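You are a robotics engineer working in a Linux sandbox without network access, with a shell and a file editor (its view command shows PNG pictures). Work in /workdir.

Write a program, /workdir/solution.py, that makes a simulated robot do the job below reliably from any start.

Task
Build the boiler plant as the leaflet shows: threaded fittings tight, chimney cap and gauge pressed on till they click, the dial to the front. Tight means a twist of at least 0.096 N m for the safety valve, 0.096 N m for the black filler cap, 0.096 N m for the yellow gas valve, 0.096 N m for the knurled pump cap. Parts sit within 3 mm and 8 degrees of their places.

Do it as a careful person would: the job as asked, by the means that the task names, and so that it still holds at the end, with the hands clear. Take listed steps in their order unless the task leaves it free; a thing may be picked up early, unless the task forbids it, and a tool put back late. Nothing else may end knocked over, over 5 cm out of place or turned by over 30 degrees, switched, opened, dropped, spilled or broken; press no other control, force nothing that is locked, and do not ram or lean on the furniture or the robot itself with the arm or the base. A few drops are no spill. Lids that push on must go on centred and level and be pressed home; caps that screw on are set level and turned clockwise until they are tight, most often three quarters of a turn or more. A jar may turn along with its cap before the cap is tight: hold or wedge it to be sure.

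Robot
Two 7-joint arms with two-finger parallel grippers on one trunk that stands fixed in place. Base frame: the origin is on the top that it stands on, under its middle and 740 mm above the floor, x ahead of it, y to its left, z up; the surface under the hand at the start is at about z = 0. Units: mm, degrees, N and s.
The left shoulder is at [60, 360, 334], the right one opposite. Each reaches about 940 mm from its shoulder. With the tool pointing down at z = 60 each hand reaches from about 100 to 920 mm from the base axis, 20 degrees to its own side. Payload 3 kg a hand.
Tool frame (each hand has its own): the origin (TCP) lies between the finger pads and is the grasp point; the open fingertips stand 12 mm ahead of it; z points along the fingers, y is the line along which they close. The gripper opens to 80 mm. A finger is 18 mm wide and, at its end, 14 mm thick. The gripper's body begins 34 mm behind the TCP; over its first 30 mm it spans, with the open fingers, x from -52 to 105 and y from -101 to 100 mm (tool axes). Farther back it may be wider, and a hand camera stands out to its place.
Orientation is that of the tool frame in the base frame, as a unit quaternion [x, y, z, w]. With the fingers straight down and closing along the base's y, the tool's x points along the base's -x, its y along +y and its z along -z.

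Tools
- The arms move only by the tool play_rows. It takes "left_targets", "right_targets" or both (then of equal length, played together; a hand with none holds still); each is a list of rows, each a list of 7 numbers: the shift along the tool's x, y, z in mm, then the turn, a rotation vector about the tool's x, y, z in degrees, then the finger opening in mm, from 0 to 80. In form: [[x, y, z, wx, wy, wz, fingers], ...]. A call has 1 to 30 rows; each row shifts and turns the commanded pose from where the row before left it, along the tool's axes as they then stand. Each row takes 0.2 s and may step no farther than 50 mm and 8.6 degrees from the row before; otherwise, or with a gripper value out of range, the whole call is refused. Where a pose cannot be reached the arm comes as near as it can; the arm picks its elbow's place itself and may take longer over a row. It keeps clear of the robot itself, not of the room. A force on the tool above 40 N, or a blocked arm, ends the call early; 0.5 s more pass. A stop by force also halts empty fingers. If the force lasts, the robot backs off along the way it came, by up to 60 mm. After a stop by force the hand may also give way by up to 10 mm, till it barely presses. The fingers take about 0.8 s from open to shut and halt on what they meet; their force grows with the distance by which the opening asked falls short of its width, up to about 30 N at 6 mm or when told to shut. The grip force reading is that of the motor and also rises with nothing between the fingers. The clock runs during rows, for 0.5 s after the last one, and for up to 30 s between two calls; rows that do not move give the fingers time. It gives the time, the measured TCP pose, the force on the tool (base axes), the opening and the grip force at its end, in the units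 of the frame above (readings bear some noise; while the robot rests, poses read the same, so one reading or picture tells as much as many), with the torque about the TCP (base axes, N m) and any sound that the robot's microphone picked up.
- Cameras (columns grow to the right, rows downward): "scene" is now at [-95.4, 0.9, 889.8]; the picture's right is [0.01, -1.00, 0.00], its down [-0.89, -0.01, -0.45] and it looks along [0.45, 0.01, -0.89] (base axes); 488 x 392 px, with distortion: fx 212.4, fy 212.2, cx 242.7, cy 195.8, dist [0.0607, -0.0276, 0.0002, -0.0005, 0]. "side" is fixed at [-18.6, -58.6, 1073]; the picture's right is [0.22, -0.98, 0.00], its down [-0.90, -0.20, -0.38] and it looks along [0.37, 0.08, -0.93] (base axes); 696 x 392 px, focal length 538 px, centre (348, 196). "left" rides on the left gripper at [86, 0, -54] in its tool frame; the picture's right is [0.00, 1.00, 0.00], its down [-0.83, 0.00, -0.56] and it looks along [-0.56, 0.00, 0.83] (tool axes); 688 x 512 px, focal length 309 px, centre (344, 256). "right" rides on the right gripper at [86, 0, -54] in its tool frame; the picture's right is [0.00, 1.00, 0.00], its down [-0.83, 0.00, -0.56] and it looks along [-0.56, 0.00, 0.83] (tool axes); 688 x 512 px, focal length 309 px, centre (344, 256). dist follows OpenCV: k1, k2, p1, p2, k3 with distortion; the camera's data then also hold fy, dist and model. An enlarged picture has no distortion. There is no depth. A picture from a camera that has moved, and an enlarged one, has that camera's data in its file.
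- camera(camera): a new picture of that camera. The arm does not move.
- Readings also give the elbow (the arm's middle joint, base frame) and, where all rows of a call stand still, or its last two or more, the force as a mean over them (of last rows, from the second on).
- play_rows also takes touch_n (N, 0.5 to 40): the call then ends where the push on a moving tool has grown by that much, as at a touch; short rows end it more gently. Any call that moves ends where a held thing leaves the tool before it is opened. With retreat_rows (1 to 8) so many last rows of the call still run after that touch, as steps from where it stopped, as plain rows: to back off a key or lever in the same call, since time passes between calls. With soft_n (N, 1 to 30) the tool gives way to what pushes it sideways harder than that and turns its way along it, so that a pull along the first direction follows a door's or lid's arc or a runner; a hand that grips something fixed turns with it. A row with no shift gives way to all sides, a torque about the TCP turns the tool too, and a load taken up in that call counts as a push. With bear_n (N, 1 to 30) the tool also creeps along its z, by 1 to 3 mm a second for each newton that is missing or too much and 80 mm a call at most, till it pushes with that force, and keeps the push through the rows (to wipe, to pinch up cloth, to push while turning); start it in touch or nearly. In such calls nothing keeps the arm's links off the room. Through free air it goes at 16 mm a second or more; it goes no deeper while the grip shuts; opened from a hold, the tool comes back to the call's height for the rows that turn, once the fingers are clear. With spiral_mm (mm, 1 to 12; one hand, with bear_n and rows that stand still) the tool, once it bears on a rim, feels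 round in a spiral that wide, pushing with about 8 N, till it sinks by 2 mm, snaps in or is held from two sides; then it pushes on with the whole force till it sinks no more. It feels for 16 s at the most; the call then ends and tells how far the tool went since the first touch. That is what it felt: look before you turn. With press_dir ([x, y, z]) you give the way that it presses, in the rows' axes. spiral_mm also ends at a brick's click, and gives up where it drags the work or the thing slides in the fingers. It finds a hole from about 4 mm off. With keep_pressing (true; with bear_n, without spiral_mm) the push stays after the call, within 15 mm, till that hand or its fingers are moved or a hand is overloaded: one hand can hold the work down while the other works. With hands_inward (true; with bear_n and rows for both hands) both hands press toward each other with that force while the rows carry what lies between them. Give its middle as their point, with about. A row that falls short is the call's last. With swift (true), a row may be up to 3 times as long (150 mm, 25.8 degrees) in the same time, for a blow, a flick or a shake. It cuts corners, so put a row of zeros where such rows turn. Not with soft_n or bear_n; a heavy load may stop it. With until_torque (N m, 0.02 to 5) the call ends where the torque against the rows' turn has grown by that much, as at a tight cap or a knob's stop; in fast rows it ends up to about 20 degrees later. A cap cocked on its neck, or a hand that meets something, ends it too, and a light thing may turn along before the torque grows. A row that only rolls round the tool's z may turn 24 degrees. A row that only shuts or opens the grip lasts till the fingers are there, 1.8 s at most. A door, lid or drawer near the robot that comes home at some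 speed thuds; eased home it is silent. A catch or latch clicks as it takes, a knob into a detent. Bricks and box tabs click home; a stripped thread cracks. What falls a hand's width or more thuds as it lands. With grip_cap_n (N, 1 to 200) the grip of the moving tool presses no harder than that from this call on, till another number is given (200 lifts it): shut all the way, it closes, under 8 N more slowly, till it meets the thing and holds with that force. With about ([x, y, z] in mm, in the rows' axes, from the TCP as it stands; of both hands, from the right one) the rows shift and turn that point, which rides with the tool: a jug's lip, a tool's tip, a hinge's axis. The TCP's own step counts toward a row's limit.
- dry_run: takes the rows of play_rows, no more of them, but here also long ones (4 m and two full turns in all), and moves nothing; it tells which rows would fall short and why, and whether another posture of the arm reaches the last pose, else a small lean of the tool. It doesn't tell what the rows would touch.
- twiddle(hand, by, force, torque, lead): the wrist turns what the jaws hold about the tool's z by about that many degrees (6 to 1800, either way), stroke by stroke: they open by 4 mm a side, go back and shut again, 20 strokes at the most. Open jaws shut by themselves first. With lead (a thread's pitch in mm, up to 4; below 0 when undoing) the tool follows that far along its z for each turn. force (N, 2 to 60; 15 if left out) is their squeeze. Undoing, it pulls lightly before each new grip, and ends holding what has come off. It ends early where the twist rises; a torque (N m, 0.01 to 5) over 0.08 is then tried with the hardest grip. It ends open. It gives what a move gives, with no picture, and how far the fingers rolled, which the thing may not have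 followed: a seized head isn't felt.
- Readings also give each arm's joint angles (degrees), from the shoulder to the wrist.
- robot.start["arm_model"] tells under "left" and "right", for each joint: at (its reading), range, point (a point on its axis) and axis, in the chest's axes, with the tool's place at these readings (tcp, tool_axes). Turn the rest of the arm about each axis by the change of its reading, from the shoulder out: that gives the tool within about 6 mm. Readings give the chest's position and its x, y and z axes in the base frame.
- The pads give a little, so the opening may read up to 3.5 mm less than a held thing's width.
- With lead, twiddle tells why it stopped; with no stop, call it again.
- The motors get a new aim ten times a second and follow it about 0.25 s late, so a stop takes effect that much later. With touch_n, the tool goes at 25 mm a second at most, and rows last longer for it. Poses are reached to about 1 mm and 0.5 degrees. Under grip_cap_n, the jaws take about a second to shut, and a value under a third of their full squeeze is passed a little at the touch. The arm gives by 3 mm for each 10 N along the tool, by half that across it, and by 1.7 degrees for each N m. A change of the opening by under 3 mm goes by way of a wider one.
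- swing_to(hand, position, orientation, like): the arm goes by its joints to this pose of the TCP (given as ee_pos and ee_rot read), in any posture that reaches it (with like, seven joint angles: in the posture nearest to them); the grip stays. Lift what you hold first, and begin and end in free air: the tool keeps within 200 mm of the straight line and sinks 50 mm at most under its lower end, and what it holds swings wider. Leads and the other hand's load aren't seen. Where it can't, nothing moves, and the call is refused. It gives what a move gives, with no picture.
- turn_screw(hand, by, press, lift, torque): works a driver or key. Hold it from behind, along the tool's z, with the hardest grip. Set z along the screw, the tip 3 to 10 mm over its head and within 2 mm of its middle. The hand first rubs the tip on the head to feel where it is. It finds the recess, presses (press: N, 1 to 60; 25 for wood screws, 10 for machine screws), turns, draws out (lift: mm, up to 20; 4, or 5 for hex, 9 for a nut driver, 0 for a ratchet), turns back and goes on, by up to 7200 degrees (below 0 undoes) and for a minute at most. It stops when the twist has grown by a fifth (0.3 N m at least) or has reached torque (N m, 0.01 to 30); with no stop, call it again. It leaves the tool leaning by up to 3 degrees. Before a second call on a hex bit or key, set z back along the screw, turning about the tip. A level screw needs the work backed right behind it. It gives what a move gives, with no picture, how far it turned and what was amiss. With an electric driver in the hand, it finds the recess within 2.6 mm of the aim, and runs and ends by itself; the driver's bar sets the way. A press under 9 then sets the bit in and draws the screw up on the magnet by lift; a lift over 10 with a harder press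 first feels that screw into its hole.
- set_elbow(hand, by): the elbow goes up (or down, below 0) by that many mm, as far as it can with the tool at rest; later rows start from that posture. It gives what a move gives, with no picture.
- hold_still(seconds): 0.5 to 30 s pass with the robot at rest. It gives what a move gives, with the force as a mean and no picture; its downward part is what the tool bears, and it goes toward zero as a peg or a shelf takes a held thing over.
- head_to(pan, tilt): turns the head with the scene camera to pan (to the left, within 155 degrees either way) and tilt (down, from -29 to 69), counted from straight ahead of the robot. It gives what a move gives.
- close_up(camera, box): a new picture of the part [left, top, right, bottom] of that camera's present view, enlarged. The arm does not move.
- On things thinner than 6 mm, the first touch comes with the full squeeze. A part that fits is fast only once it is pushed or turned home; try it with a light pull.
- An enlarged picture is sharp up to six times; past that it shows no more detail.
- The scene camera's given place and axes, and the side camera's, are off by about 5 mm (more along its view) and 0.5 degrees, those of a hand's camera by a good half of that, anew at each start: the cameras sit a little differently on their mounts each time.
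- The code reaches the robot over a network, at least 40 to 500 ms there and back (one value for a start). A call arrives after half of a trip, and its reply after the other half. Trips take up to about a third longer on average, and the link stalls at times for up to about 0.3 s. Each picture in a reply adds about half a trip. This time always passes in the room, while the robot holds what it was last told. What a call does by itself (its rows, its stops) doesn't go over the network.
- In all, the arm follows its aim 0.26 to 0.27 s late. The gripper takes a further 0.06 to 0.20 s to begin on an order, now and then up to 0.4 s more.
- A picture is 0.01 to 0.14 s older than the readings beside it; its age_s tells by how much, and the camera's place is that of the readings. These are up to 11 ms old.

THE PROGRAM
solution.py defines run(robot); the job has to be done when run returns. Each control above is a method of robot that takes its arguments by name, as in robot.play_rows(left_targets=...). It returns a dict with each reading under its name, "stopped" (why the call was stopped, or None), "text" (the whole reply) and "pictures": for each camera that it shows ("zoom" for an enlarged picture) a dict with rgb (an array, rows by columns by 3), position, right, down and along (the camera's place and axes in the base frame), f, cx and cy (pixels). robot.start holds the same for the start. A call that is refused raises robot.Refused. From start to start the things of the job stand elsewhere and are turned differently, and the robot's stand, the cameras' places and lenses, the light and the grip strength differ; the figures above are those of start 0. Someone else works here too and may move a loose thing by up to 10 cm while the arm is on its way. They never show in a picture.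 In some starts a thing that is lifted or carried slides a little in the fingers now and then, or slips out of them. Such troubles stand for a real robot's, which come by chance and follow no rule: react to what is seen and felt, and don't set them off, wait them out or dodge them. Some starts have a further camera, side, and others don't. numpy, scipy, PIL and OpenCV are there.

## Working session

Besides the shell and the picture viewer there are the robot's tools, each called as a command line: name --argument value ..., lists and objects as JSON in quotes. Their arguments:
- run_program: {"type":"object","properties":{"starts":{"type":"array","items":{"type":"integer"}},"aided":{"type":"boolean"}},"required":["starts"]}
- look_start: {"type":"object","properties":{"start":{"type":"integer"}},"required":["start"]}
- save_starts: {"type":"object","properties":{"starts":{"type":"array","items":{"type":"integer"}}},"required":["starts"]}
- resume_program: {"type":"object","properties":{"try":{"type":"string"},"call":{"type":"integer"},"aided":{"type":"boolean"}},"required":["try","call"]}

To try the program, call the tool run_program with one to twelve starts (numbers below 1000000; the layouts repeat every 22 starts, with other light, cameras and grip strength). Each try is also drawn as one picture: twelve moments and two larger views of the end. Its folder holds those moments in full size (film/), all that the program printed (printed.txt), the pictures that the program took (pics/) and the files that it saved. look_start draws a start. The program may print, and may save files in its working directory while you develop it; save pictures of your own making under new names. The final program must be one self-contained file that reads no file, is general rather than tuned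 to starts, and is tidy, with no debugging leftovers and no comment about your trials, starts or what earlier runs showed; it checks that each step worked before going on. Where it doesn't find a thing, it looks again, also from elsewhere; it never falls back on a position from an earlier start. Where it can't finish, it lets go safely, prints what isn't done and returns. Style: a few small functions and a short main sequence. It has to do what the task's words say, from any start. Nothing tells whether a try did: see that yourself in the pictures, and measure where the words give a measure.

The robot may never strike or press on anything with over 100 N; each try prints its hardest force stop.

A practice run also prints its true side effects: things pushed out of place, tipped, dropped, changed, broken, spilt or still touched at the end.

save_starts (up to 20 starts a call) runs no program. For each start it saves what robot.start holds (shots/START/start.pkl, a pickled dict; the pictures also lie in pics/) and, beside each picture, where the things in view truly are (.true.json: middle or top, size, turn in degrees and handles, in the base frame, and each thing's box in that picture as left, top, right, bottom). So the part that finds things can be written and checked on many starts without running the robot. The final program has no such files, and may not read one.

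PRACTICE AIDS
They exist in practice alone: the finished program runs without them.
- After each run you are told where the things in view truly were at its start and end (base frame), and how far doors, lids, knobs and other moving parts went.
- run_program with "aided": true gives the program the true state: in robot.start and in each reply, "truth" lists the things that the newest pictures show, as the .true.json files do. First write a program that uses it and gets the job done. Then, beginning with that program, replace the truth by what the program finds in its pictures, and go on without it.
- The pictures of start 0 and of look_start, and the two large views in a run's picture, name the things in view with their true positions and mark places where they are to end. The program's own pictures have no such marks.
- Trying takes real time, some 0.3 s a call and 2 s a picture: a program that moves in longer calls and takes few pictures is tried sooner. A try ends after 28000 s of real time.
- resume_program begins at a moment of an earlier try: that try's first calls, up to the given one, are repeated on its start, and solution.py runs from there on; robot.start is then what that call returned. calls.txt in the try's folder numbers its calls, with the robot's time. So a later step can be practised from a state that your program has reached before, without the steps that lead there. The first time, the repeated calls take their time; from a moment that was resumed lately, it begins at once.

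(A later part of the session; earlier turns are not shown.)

```bash
cd /workdir; cat src/40_arm* src/45_view*
```

```text
# ---------------------------------------------------------------- the arms

ARMS, READINGS = [], {}
TOOL_DOWN, HUB = turn("y", 180), np.array([420, 0])


class Trouble(Exception):
    """A step did not work out."""


class OutOfReach(Trouble):
    """The arm has no way to bring what it holds to a goal."""


class Lost(Trouble):
    """A thing is no longer where it was known to be; its pose tells where to begin looking."""

    def __init__(self, thing):
        super().__init__(f"the {thing.name} is not where it was")
        self.thing = thing


def paced(path, step=45):
    """Poses along a path, a row apart, eased at both ends."""
    far, turned = apart(path[:-1], path[1:])
    way = np.r_[0, np.cumsum(np.maximum(far / step, turned / 8) + 1e-6)]
    count = np.arange(int(way[-1]) + 3) + 0.5
    pace = np.minimum(np.minimum(count, count[::-1]), 2)
    at = np.interp(np.cumsum(pace) / pace.sum() * way[-1], way, np.arange(len(path)))
    k = np.minimum(at.astype(int), len(path) - 2)
    return blend(path[k], path[k + 1], at - k)


def ball_gap(balls, others):
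    """The least gap between each set of balls (x, y, z, radius) and some others."""
    between = np.linalg.norm(balls[..., None, :3] - others[:, :3], axis=-1) - balls[..., None, 3] - others[:, 3]
    return between.min((-1, -2))


class Arm:
    """One arm with its gripper and camera, and the part that it holds (with that part's pose in the hand)."""

    def __init__(self, robot, side):
        model, chest = robot.start["arm_model"][side], np.array(robot.start["chest position"])
        self.robot, self.side, self.opening, self.load, self.hold = robot, side, 80.0, None, None
        self.sign = 1 if side == "left" else -1
        self.zero, (self.low, self.high) = np.array(model["at"]), np.transpose(model["range"])
        self.joints, self.axes = model["point"] + chest, unit(np.array(model["axis"]))
        self.tool, self.mount = frame(model["tcp"] + chest, np.transpose(model["tool_axes"])), HERE
        self.home = shift(370, 580 * self.sign, 360) @ turn("z", 35 * self.sign) @ TOOL_DOWN
        self.refused, self.trail = [], self.pose[None]

    def reads(self, name):
        return np.array(READINGS[f"{self.side}_{name}"], float)

    @property
    def pose(self):
        return frame(self.reads("ee_pos"), Rotation.from_quat(self.reads("ee_rot")).as_matrix())

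    @property
    def other(self):
        return ARMS[ARMS[0] is self]

    @property
    def parked(self):
        return apart(self.pose, self.home)[0] < 20

    def links(self, angles):
        """How each link has moved from the model's posture at these joint angles."""
        turned = spin(((angles - self.zero)[..., None] * self.axes).reshape(-1, 3)).reshape(-1, 7, 4, 4)
        links = frame(self.joints) @ turned @ frame(-self.joints)
        for k in range(1, 7):
            links[:, k] = links[:, k - 1] @ links[:, k]
        return links

    def solve(self, poses):
        """Joint angles for each pose, and their strain: 0 is easy, from 10 on the pose is out of reach."""
        toward = poses[:, :3, 3] - 207 * poses[:, :3, 2] - self.joints[0]
        bearing = np.degrees(np.arctan2(toward[:, 1], toward[:, 0]))
        upright = poses[:, :2, 1] * [-1, 1] - poses[:, 1::-1, 0]
        roll = (self.sign * (np.degrees(np.arctan2(*upright.T)) - bearing) + 225) % 360 - 225
        easy = np.column_stack([-self.sign * bearing, np.tile([5, 0, 120, 0, 60], (len(poses), 1)), roll.clip(-200, 110)])
        angles = easy.copy()
        for left in range(14, -1, -1):
            links = self.links(angles)
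            tool = links[:, 6] @ self.tool
            miss = np.c_[(poses - tool)[:, :3, 3] / 7, rotvec(poses @ inv(tool))]
            axes, points = ((links[..., :3, :3] @ v[..., None])[..., 0] for v in (self.axes, self.joints))
            lever = np.radians(np.cross(axes, tool[:, None, :3, 3] - points - links[..., :3, 3])) / 7
            rates = np.concatenate([lever, axes], 2)
            ease = (easy - angles) * [0.1, 0, 0.3, 0, 0.1, 0, 0] * (left > 4)
            pull = np.linalg.solve(rates.transpose(0, 2, 1) @ rates + 0.003 * np.eye(6),
                                   miss[..., None] - rates.transpose(0, 2, 1) @ ease[..., None])
            step = (rates @ pull)[..., 0] + ease
            angles = (angles + step / np.maximum(abs(step).max(1, keepdims=True) / 25, 1)).clip(self.low + 3, self.high - 3)
        spare = np.minimum(angles - self.low, self.high - angles)
        spare[:, 3] = np.minimum(spare[:, 3], angles[:, 3] - 30)
        strain = (np.maximum(1 - spare / 20, 0) ** 2).sum(1) * 8 + (angles[:, [2, 4]] ** 2).sum(1) / 8000
        return angles, strain + 100 * (np.linalg.norm(miss, axis=1) > 0.3)

    def balls(self, angles):
        """Balls (x, y, z, radius) that fill out the arm: upper arm, forearm, wrist, then the hand."""
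        links = self.links(angles)
        joints = (links[..., :3, :3] @ self.joints[..., None])[..., 0] + links[..., :3, 3]
        chain = np.array([[2, 2, 0, 0], [0, 4, 0, 0], [0, 0, 4, 0], [0, 0, 3, 1], [0, 0, 2, 2], [0, 0, 1, 3], [0, 0, 0, 4]])
        hand = carry(links[:, 6] @ self.tool, [(0, 0, -205), (0, 0, -135), (0, -62, -90), (0, 62, -70), (0, 0, -70),
                                               (88, 0, -66), (0, -35, -12), (0, 35, -12)])
        centres = np.concatenate([chain / 4 @ joints[:, [1, 2, 3, 4]], hand], 1)
        radii = [75, 75, 75, 70, 70, 70, 70, 62, 52, 62, 52, 52, 32, 34, 34]
        return np.concatenate([centres, np.broadcast_to(np.c_[radii], (len(links), len(radii), 1))], 2)

    @property
    def body(self):
        return self.balls(self.reads("joint angles"))[0]

    @property
    def solids(self):
        return [(PALM, self.pose)] + [(FINGER, pose) for pose in self.pose @ finger_poses(self.reads("opening"))]

    def strain(self, poses, relief):
        """Joint angles and strain for each pose, counting how near the arm comes to things, the wall and the robot."""
        angles, strain = self.solve(poses)
        balls = self.balls(angles)
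        around = balls[:, 2:8, None, :3] + balls[:, 2:8, None, 3:] * spread(14)
        posts = post_room(around[:, -1]) - 10
        shoulder = ball_gap(balls, np.array([[*self.other.joints[1], 138]]))
        strain += np.maximum(24 - np.min([posts, shoulder, wall_room(balls)], axis=0), 0) / 3
        for pose in self.refused[-15:]:
            far, turned = apart(poses, pose)
            strain += 12 * np.exp(-(far / 40) ** 2 - (turned / 20) ** 2)
        return angles, strain + np.maximum(relief.depth(around).max((1, 2)) + 20, 0) / 2

    def rows(self, poses, short=True):
        """The rows that lead through these poses; if they are to be short, long steps are split."""
        poses = np.array([self.pose, *poses])
        far, turned = apart(poses[:-1], poses[1:])
        counts = (short * np.maximum(far / 49, turned / 8.5)).astype(int) + 1
        k, nth = repeated(counts)
        poses = np.array([poses[0], *blend(poses[k], poses[k + 1], (nth + 1) / counts[k])])
        steps = inv(poses[:-1]) @ poses[1:]
        return np.c_[steps[:, :3, 3], rotvec(steps), np.full(len(steps), self.opening)].tolist()

    def play(self, rows, **options):
        """Plays rows of any number; tells why they stopped, if they did."""
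        for first in range(0, len(rows), 30):
            READINGS.update(self.robot.play_rows(**{f"{self.side}_targets": rows[first:first + 30]}, **options))
            note_play(self, rows, options)  # dev
            part = self.load
            if part and part.finish == "click" and "snap" in READINGS["text"]:
                part.fast = True
            if part and self.reads("opening") < 2:
                self.load, part.pose = None, self.pose @ self.hold
                raise Lost(part)
            if READINGS["stopped"]:
                return READINGS["stopped"]

    def follow(self, poses, **options):
        return self.play(self.rows(poses), **options)

    def go(self, goal, step=45, **options):
        """Moves straight to a pose."""
        return self.follow(paced(np.array([self.pose, goal]), step), **options)

    def grip(self, opening, **options):
        self.opening = float(opening)
        self.play([[0.0] * 6 + [self.opening]], **options)
        return self.reads("opening")

    def route(self, goal, relief, pull, start=None):
        """A way to a pose: up, across clear of the posts and all else, drawn toward the table's middle, and down."""
        now = self.reads("joint angles") if start is None else self.solve(start[None])[0][0]
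        start, share = self.pose if start is None else start, np.linspace(-0.15, 1.15, 66).clip(0, 1)
        angles = now + share[:, None] * (self.solve(goal[None])[0] - now)
        path = self.links(angles)[:, 6] @ self.tool
        path = path @ blend(inv(path[0]) @ start, inv(path[-1]) @ goal, share)
        points, inward = hand_points(self.opening), HUB - path[:, :2, 3]
        if self.load:
            points = np.concatenate([points, carry(self.hold, self.load.shape.cloud[::10])])
        push = np.outer(np.maximum(25 - wall_room(self.balls(angles)), 0), [-1, 0])
        push += pull * inward / np.linalg.norm(inward, axis=1, keepdims=True).clip(200)
        for post in POSTS[[0, 1, -1]]:
            room = post_room(carry(path, points[::6]), [post])
            push += unit(path[:, :2, 3] - post[:2]) * np.maximum(65 - room, 0)[:, None]
        path[:, :2, 3] += push * np.interp(np.arange(66), [0, 7, 58, 65], [0, 1, 1, 0])[:, None]
        moved = carry(path, points)
        lowest = 30 if self.load else 80
        height = path[:, 2, 3] + np.maximum(relief.depth(moved) + 16, lowest - moved[..., 2]).max(1).clip(0)
        path[:, 2, 3] = np.minimum(np.maximum.accumulate(height), np.maximum.accumulate(height[::-1])[::-1])
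        legs = [np.array([start, path[0]]), path, np.array([path[-1], goal])]
        return np.concatenate([paced(leg) for leg in legs if leg is path or apart(*leg)[0] > 0.5])

    def way_to(self, goal, relief, beyond=(), before=()):
        """The most direct way to a pose that the robot says it could go, after some poses and on to some others."""
        for pull in (0, 70, 150):
            path = self.route(goal, relief, pull, *before[-1:])
            rows = self.rows([*before, *path[::-(len(path) // 27 + 1)][::-1], *beyond], short=False)
            reply = self.robot.dry_run(**{f"{self.side}_targets": rows})["text"]
            note_dry(self, reply, [goal, *beyond][-1], len(rows), pull)  # dev
            if "short" not in reply:
                return path
        self.refused.append([goal, *beyond][-1])
        return None

    def drive(self, path):
        """Follows a way, if there is one, and tells whether it got to its end; if not, it goes back."""
        if path is None:
            return False
        self.trail = np.array([self.pose, *path])
        stopped = self.follow(path)
        note("travel", self.side, *apart(self.pose, path[-1]), self.reads("joint angles").round())  # dev
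        if not stopped and np.less(apart(self.pose, path[-1]), (12, 3)).all():
            return True
        self.withdraw()
        self.refused.append(path[-1])
        return False

    def withdraw(self):
        """Goes back the way that it last came."""
        far, turned = apart(self.trail, self.pose)
        self.follow(paced(np.array([self.pose, *self.trail[np.argmin(far + 5 * turned)::-1]])))

    def park(self, relief):
        """Goes to its own side, high over the table; where no way leads there, it first goes back."""
        if not self.parked and not self.drive(self.way_to(self.home, relief)):
            self.withdraw()
            self.follow(self.route(self.home, relief, 70))


# ---------------------------------------------------------------- views

class View:
    """A picture of a hand's camera: the whole, or enlarged round a point."""

    def __init__(self, arm, point=None, radius=None):
        self.arm, self.hand, self.offset = arm, arm.pose, np.zeros(3)
        self.robot_parts = [part for each in ARMS for part in each.solids] + [(WRIST, arm.other.pose)]
        self.arm_balls = np.concatenate([arm.body[:5], arm.other.body[:10], POST_BALLS])
        if radius is None:
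            picture = arm.robot.camera(camera=arm.side)["pictures"][arm.side]
        else:
            seen = carry(inv(arm.pose @ LENS @ arm.mount), [point])[0]
            half = np.clip(309 * radius * np.linalg.norm(seen) / seen[2] ** 2, 43, 256) * np.array([344 / 256, 1])
            centre = np.clip(309 * seen[:2] / seen[2] + [344, 256], half, [688, 512] - half)
            box = np.r_[centre - half, centre + half].round().astype(int).tolist()
            picture = arm.robot.close_up(camera=arm.side, box=box)["pictures"]["zoom"]
        self.rgb, self.f, self.centre = picture["rgb"], picture["f"], np.array([picture["cx"], picture["cy"]]) - 0.5
        self.given = frame(picture["position"], np.column_stack([picture[k] for k in ("right", "down", "along")]))
        keep_view(self)  # dev

    @property
    def pose(self):
        return frame(self.offset) @ self.given @ self.arm.mount

    @property
    def eye(self):
        return self.pose[:3, 3]

    def project(self, points):
        pose = self.pose.astype(points.dtype)
        seen = (points - pose[:3, 3]) @ pose[:3, :3]
        return seen[..., :2] * (self.f / np.maximum(seen[..., 2:], 1)) + self.centre.astype(points.dtype)


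def viewpoints(point, distances, slopes):
    """Tool poses from which the camera sees a point, and the directions from that point to the camera."""
    heading, slope, distance = np.array(list(itertools.product(range(0, 360, 15), slopes, distances)), float).T
    sight = (turn("z", heading) @ turn("y", slope))[:, :3, 0] * -1
    turned = turn("z", heading) @ turn("y", np.clip(slope - 64, -30, 8)) @ TOOL_DOWN
    return frame(point + sight * distance[:, None] - (turned @ LENS)[:, :3, 3]) @ turned, sight


def go_and_see(arms, point, relief, distances, slopes, dislike, helping=False):
    """Brings one of the arms to where its camera has the best free sight of a point."""
    poses, sights = viewpoints(point, distances, slopes)
    choices = []
    for arm in arms:
        angles, strain = arm.strain(poses, relief)
        points = carry(poses, hand_points(arm.opening)[::3])
        cost = strain + dislike(sights, (poses @ LENS)[:, :3, 3]) + abs(angles - arm.reads("joint angles")).max(1) / 150
        cost += np.maximum(relief.depth(points).max(1) + 18, 0) * 10 + np.maximum(70 - post_room(points), 0) ** 2 / 100
        cost += np.maximum(-arm.sign * poses[:, 1, 3], 0) / 100 + 1.5 * (not helping and not arm.other.parked)
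        choices += [(cost[k], arm.side, k, arm, angles[k]) for k in np.nonzero((strain < 8) & (cost < 40))[0]]
    failed = []
    for _, _, k, arm, angles in sorted(choices):
        way = np.linspace(arm.reads("joint angles"), angles, 12)[1:]
        fresh = len(failed) < 5 and all(other is not arm or angle(sights[k], sight) > 25 for other, sight in failed)
        if fresh and (not helping or ball_gap(arm.balls(way), arm.other.body).min() > 40):
            if not helping:
                arm.other.park(relief)
            if arm.drive(arm.way_to(poses[k], relief)):
                return arm
            failed.append((arm, sights[k]))
    return None


def unlike(earlier):
    """A dislike for sights near earlier ones."""
    return lambda sights, eyes: sum(6 * np.exp(-(angle(sights, e) / 40) ** 2) for e in earlier)


def survey(points, floor, distances, slopes, count):
    """Whole pictures of each point from several sides, taken from above a least height."""
    views, relief = [], Relief(floor=floor)
    for point in points:
        sights = []
        for _ in range(count):
            arm = go_and_see([ARMS[int(point[1] < 0)]], point, relief, distances, slopes, unlike(sights))
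            if arm:
                views.append(View(arm))
                sights.append(views[-1].eye - point)
    return views


def close_look(point, radius, earlier, without=(), arms=ARMS, targets=None):
    """One more enlarged picture of a point, with a free sight and from another side than these; none if it can't be had."""
    bodies = [(thing.shape, thing.pose) for thing in standing() if thing not in without]
    bodies += arms[0].other.solids if len(arms) == 1 else []
    quads = np.concatenate([carry(pose, shape.quads) for shape, pose in bodies])
    targets = point + radius / 4 * spread(6) * [1, 1, 0] if targets is None else targets

    def dislike(sights, eyes):
        blocked = np.mean([hidden(eyes, target, quads) for target in targets], axis=0)
        return 12 * blocked + unlike([eye - point for eye in earlier])(sights, eyes) + np.linalg.norm(eyes - point, axis=1) / 100

    distances = np.array([180, 240, 320]) + radius / 2
    arm = go_and_see(arms, point, Relief(), distances, [32, 45, 58], dislike, helping=len(arms) == 1)
    return [View(arm, point, radius)] if arm else []


def look_at(point, radius, without, count=2):
    """Enlarged pictures of a point from several sides."""
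    views = []
    for _ in range(count):
        views += close_look(point, radius, [view.eye for view in views], without)
    return views
```

```bash
cd /workdir; cat src/60_grasp*
```

```text
# ---------------------------------------------------------------- choosing grasps

Grasp = namedtuple("Grasp", "cost arm pose width opening goal stroke", defaults=[None, 0])
Goal = namedtuple("Goal", "pose hosts depth finish")
RELEASE, BARRED = np.array([0, 5]), 100
CHANCE = np.random.default_rng(1)


def ticks(half, step):
    return np.arange(-(half // step), half // step + 1) * step


def firmness(on_pad):
    """How widely (mm) a pad bears on a face, given by its points (x, z) from the pad's middle."""
    weight = np.clip((9 - abs(on_pad).max(2)) / 4, 0, 1)[..., None]
    share = weight / (weight.sum(1, keepdims=True) + 1e-6)
    scatter = ((share * on_pad ** 2).sum(1) - (share * on_pad).sum(1) ** 2).sum(1)
    return np.minimum(np.sqrt(scatter + 0.5), 4.5) * weight.max((1, 2))


def pad_places(face, points, width):
    """Where (x, z) the pads can close on a face with the hand clear of these points; how firm, also after a slide."""
    size, out = np.linalg.norm(face, axis=1).max(), abs(points[:, 1]) - width / 2
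    across = ticks(size + 7, 1.3 + size / 12)
    aside = abs(points[:, 0] - across[:, None])
    fingers = (aside < 10.5) & (out > 0.6) & (out < 34)
    fittings = (aside < 110) & (abs(points[:, 1]) < 24)
    deepest = (points[:, 2] + np.select([fingers, aside < 21, fittings], [-13, 33.2, 39.5], 999)).min(1)
    places = np.stack(np.broadcast_arrays(across[:, None], np.minimum(across - 3, deepest[:, None])), -1).reshape(-1, 2)
    on_pad = face[:, ::2] - places[:, None] - [0, 3]
    return places, firmness(on_pad), firmness(on_pad + [0, 7])


@lru_cache(None)
def holds(part):
    """Tool poses, in a part's frame, that hold it: each with its width, its flaw and a number for its direction."""
    found, skin = [], part.shape.skin(1.5 + part.shape.radius / 40)
    for (centre, width, high, broad), tilt in itertools.product(part.grips, range(-175, 181, 5)):
        turned = turn("y", tilt) @ TOOL_DOWN
        face = [(x, 0, z) for x in ticks(broad, 1 + broad / 6) for z in ticks(high, 1 + high / 8)]
        places, firm, slid = pad_places(carry(inv(turned), face), carry(inv(centre @ turned), skin), width)
        places, firm = places[firm > 0.8], (0.7 * firm + 0.3 * np.minimum(firm, slid))[firm > 0.8]
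        tools = turned @ frame(np.insert(places, 1, 0, axis=1))
        flaw = 7 / firm + abs(tools[:, 0, 3]) * (0.05 + part.shape.area / 15000) + max(width - 66, 0) / 4
        drawn_back = tools[:, :3, 3] * -np.sign(turned[:3, 2].round(3))
        better = (drawn_back >= drawn_back[:, None] - 1).all(2) & (flaw < flaw[:, None] + 0.03)
        rank = flaw - 0.02 * drawn_back.sum(1) + np.arange(len(flaw)) * 1e-7
        keep = ~(better & (rank < rank[:, None])).any(1)
        for flip in (0,) if part.round else (0, 180):
            found.append(np.broadcast_arrays(width, flaw[keep], len(found)) + (centre @ tools[keep] @ turn("z", flip),))
    return [np.concatenate(column) for column in zip(*found)]


def lean_costs(poses, tools, widths):
    """For each hold (rows) and each pose of the part (columns), what the tool's lean costs; the table bars some."""
    x, y, z, height = np.moveaxis(poses[:, 2] @ tools, 2, 0)
    lowest = np.minimum.reduce([12 * z - 9 * abs(x) - (widths[:, None] / 2 + 17) * abs(y),
                                -36 * z - 18 * abs(x) - 99 * abs(y), 100 * x - 50 * z - 22 * abs(y)])
    return 4 * (1 + z) + 2 * abs(x) + 5 * abs(y) + BARRED * ((z > -0.35) | (height + lowest < 0.9))


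def plainly_blocked(tools, widths, relief):
    """At which tool poses some corner of the hand, with its fingers at these widths, is in a thing or a post."""
    points = HAND_CORNERS + widths[:, None, None] / 2 * np.sign(HAND_CORNERS) * [0, 1, 0] * (HAND_CORNERS[:, 2:] > -30)
    points = carry(tools.astype("f4"), points.astype("f4"))
    blocked = relief.depth(points, 0).max(1) > 0
    near = ~blocked & (post_room(tools[:, None, :3, 3]) < 130)
    blocked[near] = post_room(points[near]) < POST_GAP
    return blocked


def reach_costs(poses, tools, widths, leans, kinds, relief):
    """These lean costs plus the strain, for each arm; for the strain, holds of one direction count alike."""
    k, t = np.nonzero(leans < BARRED)
    leans[k, t] += BARRED * plainly_blocked(poses[t] @ tools[k], widths[k], relief)
    k, t = np.nonzero(leans < BARRED)
    _, first, same = np.unique(kinds[k] * len(poses) + t, return_index=True, return_inverse=True)
    costs = np.array([leans, leans])
    for arm, cost in zip(ARMS, costs if len(k) else []):
        strain = arm.strain(poses[t[first]] @ tools[k[first]], relief)[1][same]
        cost[k, t] += strain + BARRED * (strain > 8)
    return costs


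def room_costs(tools, openings, relief, wanted=True):
    """For each wanted tool pose, what the nearness of things to the hand costs, with its fingers at these openings."""
    room, free = np.zeros(len(tools)), np.ones(len(tools), bool) & wanted
    fingers = np.concatenate([finger_points(opening) for opening in openings])
    room[free] = relief.room(tools[free], fingers)
    near = (room > 0.9) & (post_room(tools[:, None, :3, 3]) < 150)
    if near.any():
        room[near] = np.minimum(room[near], post_room(carry(tools[near], np.r_[fingers, BODY_POINTS][::2])) - POST_GAP)
    room[room > 0.9] = np.minimum(room[room > 0.9], 0.6 * relief.room(tools[room > 0.9], SWEPT_POINTS) + 0.2)
    return np.where(room > 0.9, 5 / room.clip(0.9), BARRED)


def with_room_to_turn(costs, goal):
    """Costs of stances round a part's axis, raised for a part to be screwed where the hand can't turn clockwise."""
    ahead = [np.roll(costs, k, -1).clip(0, 12) for k in range(costs.shape[-1] // 6 + 1)]
    return costs + (np.mean(np.maximum.accumulate(ahead), axis=0) - ahead[0]) / 2 * (goal.finish == "screw")


def plan(part, goal, limit, relief, whim):
    """The cheapest grasp under a limit with which an arm can take a part to a goal."""
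    twins = turn("z", np.degrees(np.arctan2(part.pose[2, 1], part.pose[2, 0])) * part.round) @ part.twins
    (widths, flaws, kinds, tools), both = holds(part), (part.pose @ twins, goal.pose() @ part.twins)
    leans = [lean_costs(poses, tools, widths) for poses in both]
    keep = flaws + leans[0].min(1) + leans[1].min(1) + 2 < limit
    widths, flaws, kinds, tools = widths[keep], flaws[keep], kinds[keep], tools[keep]
    taking, setting = (reach_costs(poses, tools, widths, lean[keep], kinds, relief) for poses, lean in zip(both, leans))
    taking += flaws[:, None] + whim * CHANCE.random((2, kinds.max(initial=0) + 1, len(twins)))[:, kinds]
    floors, best, budget = (taking.min(2) + setting.min(2)).min(0) + 1.5, None, 600
    for k in np.argsort(floors):
        budget -= 10 if best else 1
        if floors[k] > limit or budget < 0:
            break
        room = room_costs(both[1] @ tools[k], widths[k] + RELEASE, relief, setting[:, k].min(0) < limit)
        costs = taking[:, k] + with_room_to_turn(setting[:, k] + room, goal).min(1, keepdims=True)
        for opening in np.minimum(widths[k] + [16, 7], 80):
            total = costs + 8 / (opening - widths[k])
            total += room_costs(both[0] @ tools[k], [opening], relief, total.min(0) < limit)
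            side, twin = np.unravel_index(total.argmin(), total.shape)
            if total.min() < limit:
                limit = total.min()
                best = Grasp(limit, ARMS[side], twins[twin] @ tools[k], widths[k], opening, goal)
    return best


def first_plan(part, goals, whim=0):
    """The cheapest grasp toward the first of these goals that there is one for."""
    relief = Relief([part])
    return next(filter(None, (plan(part, goal, limit + whim, relief, whim) for goal in goals for limit in (7, 30))), None)


def turning_grasp(part, whim):
    """The grasp that gives a part on its thread the longest and safest strokes."""
    (widths, flaws, kinds, tools), relief = holds(part), Relief([part])
    stances, strokes = shift(*part.pose[:2, 3], part.place[2, 3]) @ turn("z", range(0, -360, -3)), np.arange(3, 112, 3)
    flaws = flaws + whim * CHANCE.random(len(flaws)) + 4 * (widths.max() - widths)
    leans = lean_costs(stances, tools, widths) + flaws[:, None]
    best, limit = None, 40

    def totals(costs):
        worst = np.maximum.accumulate([np.roll(costs, -k, -1) for k in range(len(strokes) + 1)])[1:]
        return worst.T + 150 / strokes

    for k in np.argsort(leans[:, 0]):
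        if leans[k, 0] + 3 > limit:
            break
        costs = leans[k] + room_costs(stances @ tools[k], widths[k] + RELEASE, relief)
        for arm in ARMS if totals(costs).min() < limit - 0.3 else []:
            strain = arm.strain(stances @ tools[k], relief)[1]
            total = totals(costs + strain + BARRED * (strain > 8))
            if total.min() < limit:
                (stance, stroke), limit = np.unravel_index(total.argmin(), total.shape), total.min()
                pose = inv(part.pose) @ stances[stance] @ tools[k]
                best = Grasp(limit, arm, pose, widths[k], widths[k] + RELEASE[1], stroke=strokes[stroke])
    return best


def final_goal(part):
    return Goal(lambda: shift(z=part.thread) @ part.place, part.hosts, part.depth - part.thread, part.finish)


def holder_goals(part):
    """The part's holder, if it has one, that is free, and the part does not stand upright in or near it."""
    if part.holder is None or apart(frame(part.pose[:3, 3]), frame((RACK.pose @ part.holder)[:3, 3]))[0] < 6 * part.pose[2, 2]:
        return []
    free = Relief([part, RACK]).depth(carry(RACK.pose @ part.holder, part.shape.cloud), 3).max() < 0
    return [Goal(lambda: RACK.pose @ part.holder, [RACK], 8, None)] * int(free)


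def free_spots(part):
    """Three flat spots with room round them for the hand, between the boards' outer ends, and out of the way."""
    ends = np.concatenate([carry(board.pose, board.shape.corners)[:, 1] for board in (BOARD, RACK)])
    spots = bench_grid(15, (200, ends.min()), (570, min(ends.max(), BENCH[1, 1] - 70))).reshape(-1, 3)
    relief, ring = Relief([part]), bench_grid(12, (-132, -132), (133, 133)).reshape(-1, 3)
    spots[:, 2] = relief.depth(spots, 0)
    reach, heights = np.linalg.norm(ring, axis=1), relief.depth(spots[:, None] + ring, 5)
    cost = np.sqrt((np.maximum(heights + 10 - reach / 20, 0) ** 2).mean(1)) + abs(spots - [350, 0, 0]).sum(1) / 100
    under = relief.depth(spots[:, None] + (part.shape.radius + 3) * np.r_[SIGHTS, SIGHTS / 2] * [1, 1, 0], 0)
    cost += BARRED * ((abs(under) > 0.6).any(1) | (spots[:, 2] > 11)) + np.maximum(170 - post_room(spots[:, None]), 0) / 5
    cost += BARRED * (abs(carry(inv(PLATE.pose), spots)) < np.add([160, 110, 99], part.shape.radius)).all(1)
    for awaited in {*loose()[:1]} - {part}:
        cost += np.maximum(280 - np.linalg.norm(spots - awaited.middle, axis=1), 0) / 8
    for _ in range(3):
        spot = spots[cost.argmin()]
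        if cost.min() < BARRED:
            yield spot
        cost += BARRED * (np.linalg.norm(spots - spot, axis=1) < 130)


def laid(part, spot, turned):
    """The pose of a part that rests on a spot, so turned."""
    pose = turned @ frame(-part.shape.middle)
    return frame(spot - UP * carry(pose, part.shape.corners)[:, 2].min()) @ pose


def table_goals(part):
    """Poses at free spots for a part: upright ones, then lying ones, or for one on its head, tipping ones."""
    spots, lying = list(free_spots(part)), SIDES[2:{1: 6, 2: 4}.get(len(part.twins), 3)]
    lying = turn("y", 120) if part.pose[2, 2] < -0.8 else lying[np.argmax(lying[:, 2, :3] @ part.pose[2, :3])]
    for side in [HERE] if part.pose[2, 2] > 0.8 else [HERE, lying]:
        for spot, heading in itertools.product(spots, [0] if part.round and side is HERE else range(0, 360, 45)):
            yield Goal(lambda pose=laid(part, spot, turn("z", heading) @ side): pose, [], 0, None)


def leads_on(part, goal):
    """Whether a part that has come to this goal could go on to its place or its holder, or be stood up."""
    with posed({part: goal.pose()}):
        upright = itertools.islice(table_goals(part), 0 if part.pose[2, 2] > 0.8 else 2)
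        return first_plan(part, [final_goal(part), *holder_goals(part), *upright])


def can_take(part):
    return plan(part, Goal(lambda: part.pose, [], 0, None), 60, Relief([part]), 0)


def grasp_aside(part, whim=0):
    """The grasp that takes a part to its holder or to a free spot, where it can be taken afresh.

    A part too near a post is taken with the pads' edges: the grasp is chosen as if it lay a little farther out.
    """
    actual, from_posts = part.pose, part.middle[:2] - POSTS[:, :2]
    outward = unit(from_posts[np.linalg.norm(from_posts, axis=1).argmin()])
    for short in (0, 3, 5, 7, 9) if post_room(part.middle[None]) < 85 else (0,):
        with posed({part: shift(*short * outward) @ actual}):
            goals = itertools.chain([] if short else holder_goals(part), table_goals(part)) if can_take(part) else []
            for step in filter(None, (first_plan(part, [goal], whim) for goal in goals)):
                if step.goal.hosts or part.pose[2, 2] < -0.8 or leads_on(part, step.goal):
                    return step._replace(pose=inv(actual) @ part.pose @ step.pose)
    return None


def next_grasp(part, whim):
    return first_plan(part, [final_goal(part)], whim) or grasp_aside(part, whim)


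def stance(arm, part, hold, opening, goal, relief):
    """The turn about its axis with which a part so held is best set at a goal, and what that costs."""
    tools = (turn("z", range(0, 360, 5)) if part.round else part.twins) @ inv(hold)
    poses = goal.pose() @ tools
    costs = room_costs(poses, opening + RELEASE, relief)
    costs += (costs >= BARRED) * -relief.room(poses, hand_points(opening)).clip(max=1) * 10
    costs = with_room_to_turn(costs + arm.strain(poses, relief)[1] + 5 * abs(poses[:, 2, 1]), goal)
    return tools[costs.argmin()] @ hold, costs.min()


def blockers(part, whim):
    """Loose parts that keep the hand from a part: of its nearest neighbours, as few as will do."""
    others = sorted(set(loose()) - {part}, key=lambda each: apart(each.pose, part.pose)[0] - each.shape.radius)
    for count in (1, 3, 6, len(others)):
        poses = {each: each.pose for each in others[:count]}
        with posed(dict.fromkeys(poses)):
            grasp, relief = next_grasp(part, whim), Relief([part])
        if grasp:
            twist, _ = stance(grasp.arm, part, inv(grasp.pose), grasp.width, grasp.goal, relief)
            tools = np.array([part.pose, grasp.goal.pose() @ twist]) @ grasp.pose
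            alone = [Relief(standing(), [item]) for item in poses.items()]
            costs = [(room_costs(tools, [grasp.opening], one) + grasp.arm.strain(tools, one)[1]).sum() for one in alone]
            least = (room_costs(tools, [grasp.opening], Relief(standing())) + grasp.arm.strain(tools, Relief(standing()))[1]).sum()
            return [each for each, cost in zip(poses, costs) if cost > least + 4] or [others[np.argmax(costs)]]
    return []


def in_the_way(part):
    """Whether a loose part lies on the bedplate, or so near that the plant would shut it in."""
    x, y, _ = abs(carry(inv(PLATE.pose) @ part.pose, part.shape.corners)).T
    gap = np.maximum(x - 140, y - 90).min()
    if not 5 < gap < 110:
        return gap <= 5
    with posed({}):
        for each in PARTS[:PARTS.index(part)]:
            each.pose = each.pose if each.built else each.place
        way_out = first_plan(part, [final_goal(part), *itertools.islice(table_goals(part), 1)])
    return not way_out or way_out.cost > 20
```

```bash
cd /workdir; cat src/70_skills* src/90_main*
```

```text
# ---------------------------------------------------------------- taking, setting and fastening parts

SEATED = play(1.5, 0.5, 0.4, 1)
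STILL, TIGHT, MOST_TURNING = [[0.0] * 7], 0.12, 2000


def sits(part, views):
    """Whether the pictures show a part at its place, or on its thread above it. If so, it is given that pose."""
    believed, fits = part.pose, []
    if not all(host is PLATE or host.built for host in part.hosts) or apart(believed, part.place)[0] > 10:
        return False
    for part.pose in (believed, nearest_twin(part, shift(z=part.thread * (not part.fast)) @ part.place, believed)):
        support = fit_outlines({part: play(2, 2, 2, 3), **dict.fromkeys(part.hosts, SEATED)}, views, (3, 2, 1))
        fits.append((support[part][0], part.pose))
    support, pose = max(fits, key=lambda fit: fit[0])
    error = inv(nearest_twin(part, part.place, pose)) @ pose
    (x, y, z), turned = error[:3, 3], rotvec(error) * [1, 1, not part.round]
    good = support > 0.25 and np.hypot(x, y) < 2.2 and -2.5 < z < (1.6 if part.fast else 2.2 + part.thread) and np.linalg.norm(turned) < 5
    note("sits" if good else "SITS NOT", part.name, support, error[:3, 3], turned)  # dev
    part.pose = pose if good else believed
    return good


def nearest_twin(part, pose, to):
    twins = pose @ part.twins
    return twins[apart(twins, to)[1].argmin()]


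def settle(part, views):
    """Settles the pose of a loose part from close pictures of it."""
    expected, part.pose = part.pose, None
    for view in views:
        read_colours(view, standing())
    if not views or not settle_on(part, expected, views):
        part.pose = expected
        raise Lost(part)
    if angle(part.pose[:3, 2], UP) < 4:
        part.pose = frame(part.middle) @ turn("z", rotvec(part.pose)[2]) @ frame(-part.shape.middle)
        fit_outlines({part: play(3, 3, 0.3, 10)}, views, (2, 1))
    note("inspect", part.name, "%.2f %.2f" % part.trust, part.middle.round(), "tilt %.0f" % angle(part.pose[:3, 2], UP), off(part, expected))  # dev


def clear_of(part, hold):
    """The step back along the tool that frees the open fingers of a part."""
    inside = carry(hold, part.shape.cloud)
    return shift(z=inside[abs(inside[:, 0]) < 15, 2].min() - 22)


def way_over(arm, goal, relief, before=()):
    """A way to bring the held part over a goal, if there is one, and the tool's pose for each height over it."""
    for _ in range(3 if len(arm.load.twins) > 1 else 1):
        twist, cost = stance(arm, arm.load, arm.hold, arm.width, goal, relief)

        def above(height):
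            return shift(z=height) @ goal.pose() @ twist @ inv(arm.hold)

        path = arm.way_to(above(goal.depth + 22), relief, [above(0)], before) if cost < BARRED + 60 else None
        if path is not None:
            break
    return path, above


def can_carry(part, grasp):
    """Whether the hand that is over a part could take it on to the grasp's goal."""
    arm, tool = grasp.arm, part.pose @ grasp.pose
    arm.load, arm.hold, arm.width = part, inv(grasp.pose), grasp.width
    path, _ = way_over(arm, grasp.goal, Relief([part]), [tool, shift(z=25) @ tool])
    arm.load = None
    if path is None:
        arm.refused.append(tool)
    return path is not None


def come_over(part, choose_grasp, whim):
    """Brings a hand over a part, set for the first chosen grasp that its arm can see through; none if there is none."""
    for more in range(8):
        grasp = choose_grasp(part, whim + more // 3)
        if not grasp:
            break
        note("PLAN", part.name, grasp.cost, grasp.arm.side, grasp.width, grasp.opening, grasp.pose[:3, 3], "lean %.0f" % angle((part.pose @ grasp.pose)[:3, 2], -UP), [h.name for h in grasp.goal.hosts] if grasp.goal else grasp.stroke)  # dev
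        arm, tool, relief = grasp.arm, part.pose @ grasp.pose, Relief()
        arm.other.park(relief)
        arm.opening = grasp.opening
        if arm.drive(arm.way_to(tool @ clear_of(part, inv(grasp.pose)), relief, [tool])):
            if not grasp.goal or can_carry(part, grasp):
                return grasp
    note("NOGRASP", part.name, part.middle.round())  # dev
    return None


def take_hold(part, grasp, views):
    """Makes sure that the part is still under the hand, and closes the fingers on it."""
    arm, back, expected = grasp.arm, clear_of(part, inv(grasp.pose)), part.pose
    view, near = View(arm, part.middle, part.shape.radius + 12), play(3, 1, 1, 0.1 if part.round else 3)
    support, length = fit_outlines({part: near}, [view], (3, 1.5))[part]
    note("hover", part.name, support, length, off(part, expected))  # dev
    if support < 0.17 and length > 20:
        part.pose = expected
        raise Lost(part)
    fit_outlines({part: near}, views + [view], (2, 1))
    goal = part.pose @ grasp.pose
    arm.go(goal @ back @ shift(z=6), 5)
    if arm.go(goal, 5, touch_n=5) and apart(arm.pose, goal)[0] > 3:
        arm.go(arm.pose @ back)
        raise Trouble(f"the hand met something on its way to the {part.name}")
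    x, y, z = (inv(arm.pose) @ goal)[:3, 3]
    arm.width, arm.hold = arm.grip(0), shift(x, 0, z) @ inv(grasp.pose)
    note("gripped", part.name, arm.width, grasp.width, x, y, z, arm.reads("grip_force"))  # dev
    if not -4.5 < arm.width - grasp.width < 2.5:
        let_go(arm, part, max(grasp.opening, min(arm.width + 6, 80)))
        raise Trouble(f"the fingers did not close on the {part.name} as they should")


def let_go(arm, part, opening=None):
    arm.load = None
    arm.grip(opening or arm.reads("opening") + RELEASE[1] + 1)
    arm.go(arm.pose @ clear_of(part, arm.hold), 10)


def lift(arm, part):
    """Lifts the held part, unless it turns out to be fast to something."""
    on_its_place = part.finish and all(host.built for host in part.hosts) and apart(part.pose, part.place)[0] < 6
    start, arm.origin, arm.load, part.pose = arm.pose, part.pose, part, None
    if arm.go(shift(z=25) @ start, 5, touch_n=3 if on_its_place else 12):
        arm.go(start, 5)
        part.pose, part.fast = arm.origin, on_its_place and part.finish == "click"
        let_go(arm, part)
        raise Trouble(f"the {part.name} does not come away")
    part.fast = False


def sight_load(arm, goal, helped, reaches):
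    """Finds how the held part lies in the hand, where it may have slid, and where its hosts are."""
    part, expected = arm.load, arm.pose @ arm.hold
    centre = (goal.pose()[:3, 3] + UP * goal.depth + carry(expected, [part.shape.middle])[0]) / 2
    views = [View(each, centre, part.shape.radius + 25) for each in ([arm, arm.other] if helped else [arm])]
    before = {host: host.pose for host in goal.hosts}  # dev
    in_hand, fits = play((3, 0.4), 3, (1.5, 6), 2, arm.pose), []
    for down, swing in itertools.product((0, 7, 14), (0, -14, 14)):
        part.pose = shift(z=-down) @ arm.pose @ turn("y", swing) @ arm.hold
        fits.append((fit_outlines({part: in_hand}, views, reaches, most=200)[part][0] - 0.004 * (down + abs(swing)), part.pose))
        if fits[0][0] > 0.42 or len(reaches) < 3:
            break
    part.pose = max(fits, key=lambda fit: fit[0])[1]
    support = fit_outlines({part: in_hand, **dict.fromkeys(goal.hosts, SEATED)}, views, reaches)
    note("sight", part.name, "%.2f %d" % support[part], len(views), len(fits), (inv(arm.pose) @ part.pose @ inv(expected) @ arm.pose)[:3, 3], rotvec(inv(arm.pose) @ part.pose @ inv(expected) @ arm.pose), *["| %.2f %s" % (support[h][0], off(h, before[h])) for h in goal.hosts])  # dev
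    arm.hold, part.pose = inv(arm.pose) @ part.pose if support[part][0] > 0.17 else arm.hold, None
    for host in goal.hosts:
        if support[host][0] < 0.17 and support[host][1] > 40:
            raise Lost(host)


def line_up(arm, goal, above):
    """Brings the held part right over its goal, as both hands' cameras see it."""
    arm.go(above(goal.depth + 12), 4, touch_n=4)
    mouth = goal.pose()[:3, 3] + UP * (goal.depth + 3)
    helped = close_look(mouth, arm.load.shape.radius + 25, [(arm.pose @ LENS)[:3, 3]], arms=[arm.other],
                        targets=mouth + np.outer([0, 15], UP))
    try:
        sight_load(arm, goal, helped, (6, 3, 1.5, 1))
        arm.go(above(goal.depth + 5), 4)
        sight_load(arm, goal, helped, (2, 1))
    finally:
        if helped:
            arm.other.withdraw()
    arm.go(above(goal.depth + 1.5), 3)


def insert(arm, goal, above):
    """Lowers the held part into or onto its goal, feeling for it if need be; tells whether it went home."""
    part = arm.load
    arm.go(above(-2), 2, touch_n=5)
    down = (-arm.pose[2, :3]).tolist()
    note("lowered", part.name, (arm.pose - above(0))[:3, 3])  # dev
    if (arm.pose - above(0))[2, 3] > 2:
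        arm.play(STILL * 10, bear_n=8, spiral_mm=3, press_dir=down)
        note("spiral", part.name, (arm.pose - above(0))[:3, 3])  # dev
    home = (arm.pose - above(0))[2, 3] < 2.2
    if home and goal.finish == "click":
        for force in (10, 16, 24):
            if force == 10 or not part.fast:
                arm.play(STILL * 6, bear_n=force, press_dir=down)
        return part.fast
    if home and goal.finish == "screw":
        arm.follow(arc(arm.pose, goal.pose()[:3, 3], 15), until_torque=0.1)
    return home or part.fast


def put(arm, goal):
    """Brings the held part to its goal, sets it there and lets go."""
    part, (path, above) = arm.load, way_over(arm, goal, Relief())
    if not arm.drive(path):
        raise OutOfReach(f"the {arm.side} arm cannot bring the {part.name} where it should")
    if goal.hosts:
        for _ in range(3):
            line_up(arm, goal, above)
            if insert(arm, goal, above):
                break
            arm.go(shift(z=goal.depth + 16) @ arm.pose, 5)
        else:
            raise Trouble(f"the {part.name} does not go home")
    else:
        arm.go(above(-5), 3, touch_n=3)
    part.pose = arm.pose @ arm.hold
    let_go(arm, part)


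def arc(pose, centre, degrees):
    """Poses, a row apart, that turn a pose clockwise about the upright through a point."""
    angles = np.linspace(0, -degrees, max(int(abs(degrees) / 7.5) + 2, 5 * (degrees > 0)))[1:]
    return nudge(pose, np.outer(angles, [0, 0, 0, 0, 0, 1]), centre)


def tighten(part, views, whim):
    """Turns a part on its thread, stroke by stroke, till three of the last five meet more than the twist asked for early on."""
    grasp = come_over(part, turning_grasp, whim)
    if not grasp:
        raise Trouble(f"there is no room to turn the {part.name}")
    take_hold(part, grasp, views)
    arm, centre, start, resisted = grasp.arm, part.pose[:3, 3], part.pose @ grasp.pose, []
    for number in range(MOST_TURNING // grasp.stroke):
        stopped = arm.follow(arc(arm.pose, centre, grasp.stroke), until_torque=TIGHT)
        turned = rotvec(start @ inv(arm.pose))[2]
        resisted.append("torque" in (stopped or "") and turned < max(0.6 * grasp.stroke, 25))
        note("stroke", number, turned, "T", arm.reads("torque")[2], "F", arm.reads("wrist_force"), sum(resisted[-5:]))  # dev
        if sum(resisted[-5:]) == 3:
            part.fast = True
            break
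        back = arm.rows(arc(nudge(start, [0, 0, 0, 0, 0, -turned], centre), centre, -turned))
        arm.play([[*row[:6], grasp.opening] for row in STILL + back] + STILL)
    MARGIN_TEST(arm, grasp, start, centre, turned)  # dev
    let_go(arm, part, grasp.opening)
    if not part.fast:
        raise Trouble(f"the {part.name} does not come tight")


# ---------------------------------------------------------------- the job

SURVEY_POINTS = np.array([(230, -430, 0), (490, -400, 0), (440, -130, 0), (220, -150, 0),
                          (220, 150, 0), (440, 130, 0), (490, 430, 0), (230, 470, 0)])


def survey_table():
    return survey(SURVEY_POINTS, 100, [290, 340], [52, 62], 2)


def find_everything():
    """Finds the boards, the leaflet and the bedplate from high up, then the parts from nearer."""
    views = survey(np.array([(360, 270, 0), (360, -270, 0)]), 280, [420, 480], [55, 65, 75], 3)
    find_furniture(views)
    views += survey_table()
    for view in views:
        read_colours(view, [])
    LEAFLET.pose = improve(LEAFLET, LEAFLET.pose[None], views, [8, 15, 0, 0, 0, 2])[0][0]
    fit_outlines(dict.fromkeys(FURNITURE, FLAT), views, [8, 4, 2], play(3, 3, 0.3, 0.3), 200)
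    find_parts(PARTS, views)


def search(part):
    """Looks for a part round where it last was, then for all loose parts on the whole table."""
    spot, part.pose, part.built = part.middle * [1, 1, 0], None, False
    views = survey([spot], 85, [250, 300], [50, 62, 74], 5)
    if not views or not find_parts([part], views, spot[:2] - 150, spot[:2] + 150):
        find_parts([each for each in PARTS if not each.built], views + survey_table())
    note("SEARCHED", part.name, spot.round(), part.middle.round(), "%.2f %.2f" % part.trust)  # dev


def check_plant():
    """Finds the bedplate anew, with what is built on it, and unticks the parts that no longer sit right."""
    built, before = [part for part in PARTS if part.built], PLATE.pose
    views = survey([PLATE.middle + 30 * UP], 85, [290, 340], [45, 60], 4)
    if fit_outlines({PLATE: FLAT}, views, (6, 3, 1.5))[PLATE][0] < 0.27:
        find_plate(views)
    for part in built:
        part.pose = PLATE.pose @ inv(before) @ part.pose
    note("CHECK plate", off(PLATE, before))  # dev
    for part in built:
        if not (part is WING and PUMP_CAP.built or sits(part, views)):
            part.built = sits(part, look_at(part.middle, part.shape.radius + 18, [part]))


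def move(part, views, choose_grasp, whim):
    """Takes a loose part where the chosen grasp leads; tells whether there was one."""
    settle(part, views)
    grasp = come_over(part, choose_grasp, whim)
    if grasp:
        take_hold(part, grasp, views)
        lift(grasp.arm, part)
        put(grasp.arm, grasp.goal)
    return grasp


def advance(part, setbacks):
    """Looks at a part and does what is due: ticks it off, tightens it or moves it. Returns what is in its way."""
    views = look_at(part.middle, part.shape.radius + 18, [part])
    if not sits(part, views) or part.finish == "click" and not part.fast:
        if not move(part, views, grasp_aside if setbacks % 4 == 3 else next_grasp, setbacks):
            return blockers(part, setbacks)
    elif part.finish == "screw" and not part.fast:
        tighten(part, views, setbacks)
    else:
        part.built = True
        for arm in ARMS:
            arm.refused.clear()
    return []


def set_back():
    """Sets a part that is still held down again as it lay: where it was taken from, else at a free spot."""
    for arm in [arm for arm in ARMS if arm.load]:
        elsewhere = (laid(arm.load, spot, turn("z", heading) @ frame(rot=arm.origin[:3, :3]))
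                     for spot in free_spots(arm.load) for heading in range(0, 360, 45))
        for pose in itertools.chain([arm.origin], elsewhere):
            with suppress(OutOfReach):
                return put(arm, Goal(lambda: pose, [], 8, None))
        raise Trouble(f"the {arm.load.name} cannot be set down")


def attempt(step, *arguments):
    """Runs a step; after trouble, frees the hands and finds what has gone astray. Tells whether all went well."""
    try:
        step(*arguments)
        return True
    except Trouble as trouble:
        note("TROUBLE", trouble)  # dev
        lost = [trouble.thing] if isinstance(trouble, Lost) else []
    try:
        set_back()
    except Lost as trouble:
        lost.append(trouble.thing)
    if lost:
        check_plant()
    for thing in lost:
        if thing in PARTS and not thing.built:
            search(thing)
    return False


def set_aside(part, whim):
    if not move(part, look_at(part.middle, part.shape.radius + 18, [part]), grasp_aside, whim):
        raise Trouble(f"the {part.name} cannot be moved aside")


def clear_away(parts):
    """Moves these parts out of the way; one that resists is tried again after the others."""
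    for whim in range(3):
        parts = [part for part in parts if not attempt(set_aside, part, whim)]


def build_step(part, tries):
    clear_away(advance(part, max(tries - 2, 0)))


def build():
    """Fits the parts in the leaflet's order, till a last look at the whole finds each in its place."""
    tries = Counter()
    clear_away([part for part in PARTS if in_the_way(part)])
    while not all(part.built for part in PARTS):
        part = next(part for part in PARTS if not part.built)
        if tries[part] > 14:
            raise Trouble(f"the {part.name} could not be fitted")
        attempt(build_step, part, tries[part])
        tries[part] += 1
        checkpoint(part)  # dev
        if all(part.built for part in PARTS):
            check_plant()


def run(robot):
    robot = Counted(robot)  # dev
    READINGS.update(robot.start)
    ARMS[:] = [Arm(robot, "left"), Arm(robot, "right")]
    try:
        if not resume(robot):  # dev
            find_everything()
            checkpoint(None)  # dev
        build()
    except (Trouble, robot.Refused) as trouble:
        print("Stopped:", trouble)
        with suppress(Trouble, robot.Refused):
            set_back()
    for arm in ARMS:
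        with suppress(Trouble, robot.Refused):
            arm.park(Relief(floor=85))
    undone = [part.name for part in PARTS if not part.built]
    print("Not done: " + ", ".join(undone) if undone else "The boiler plant is built.")
```

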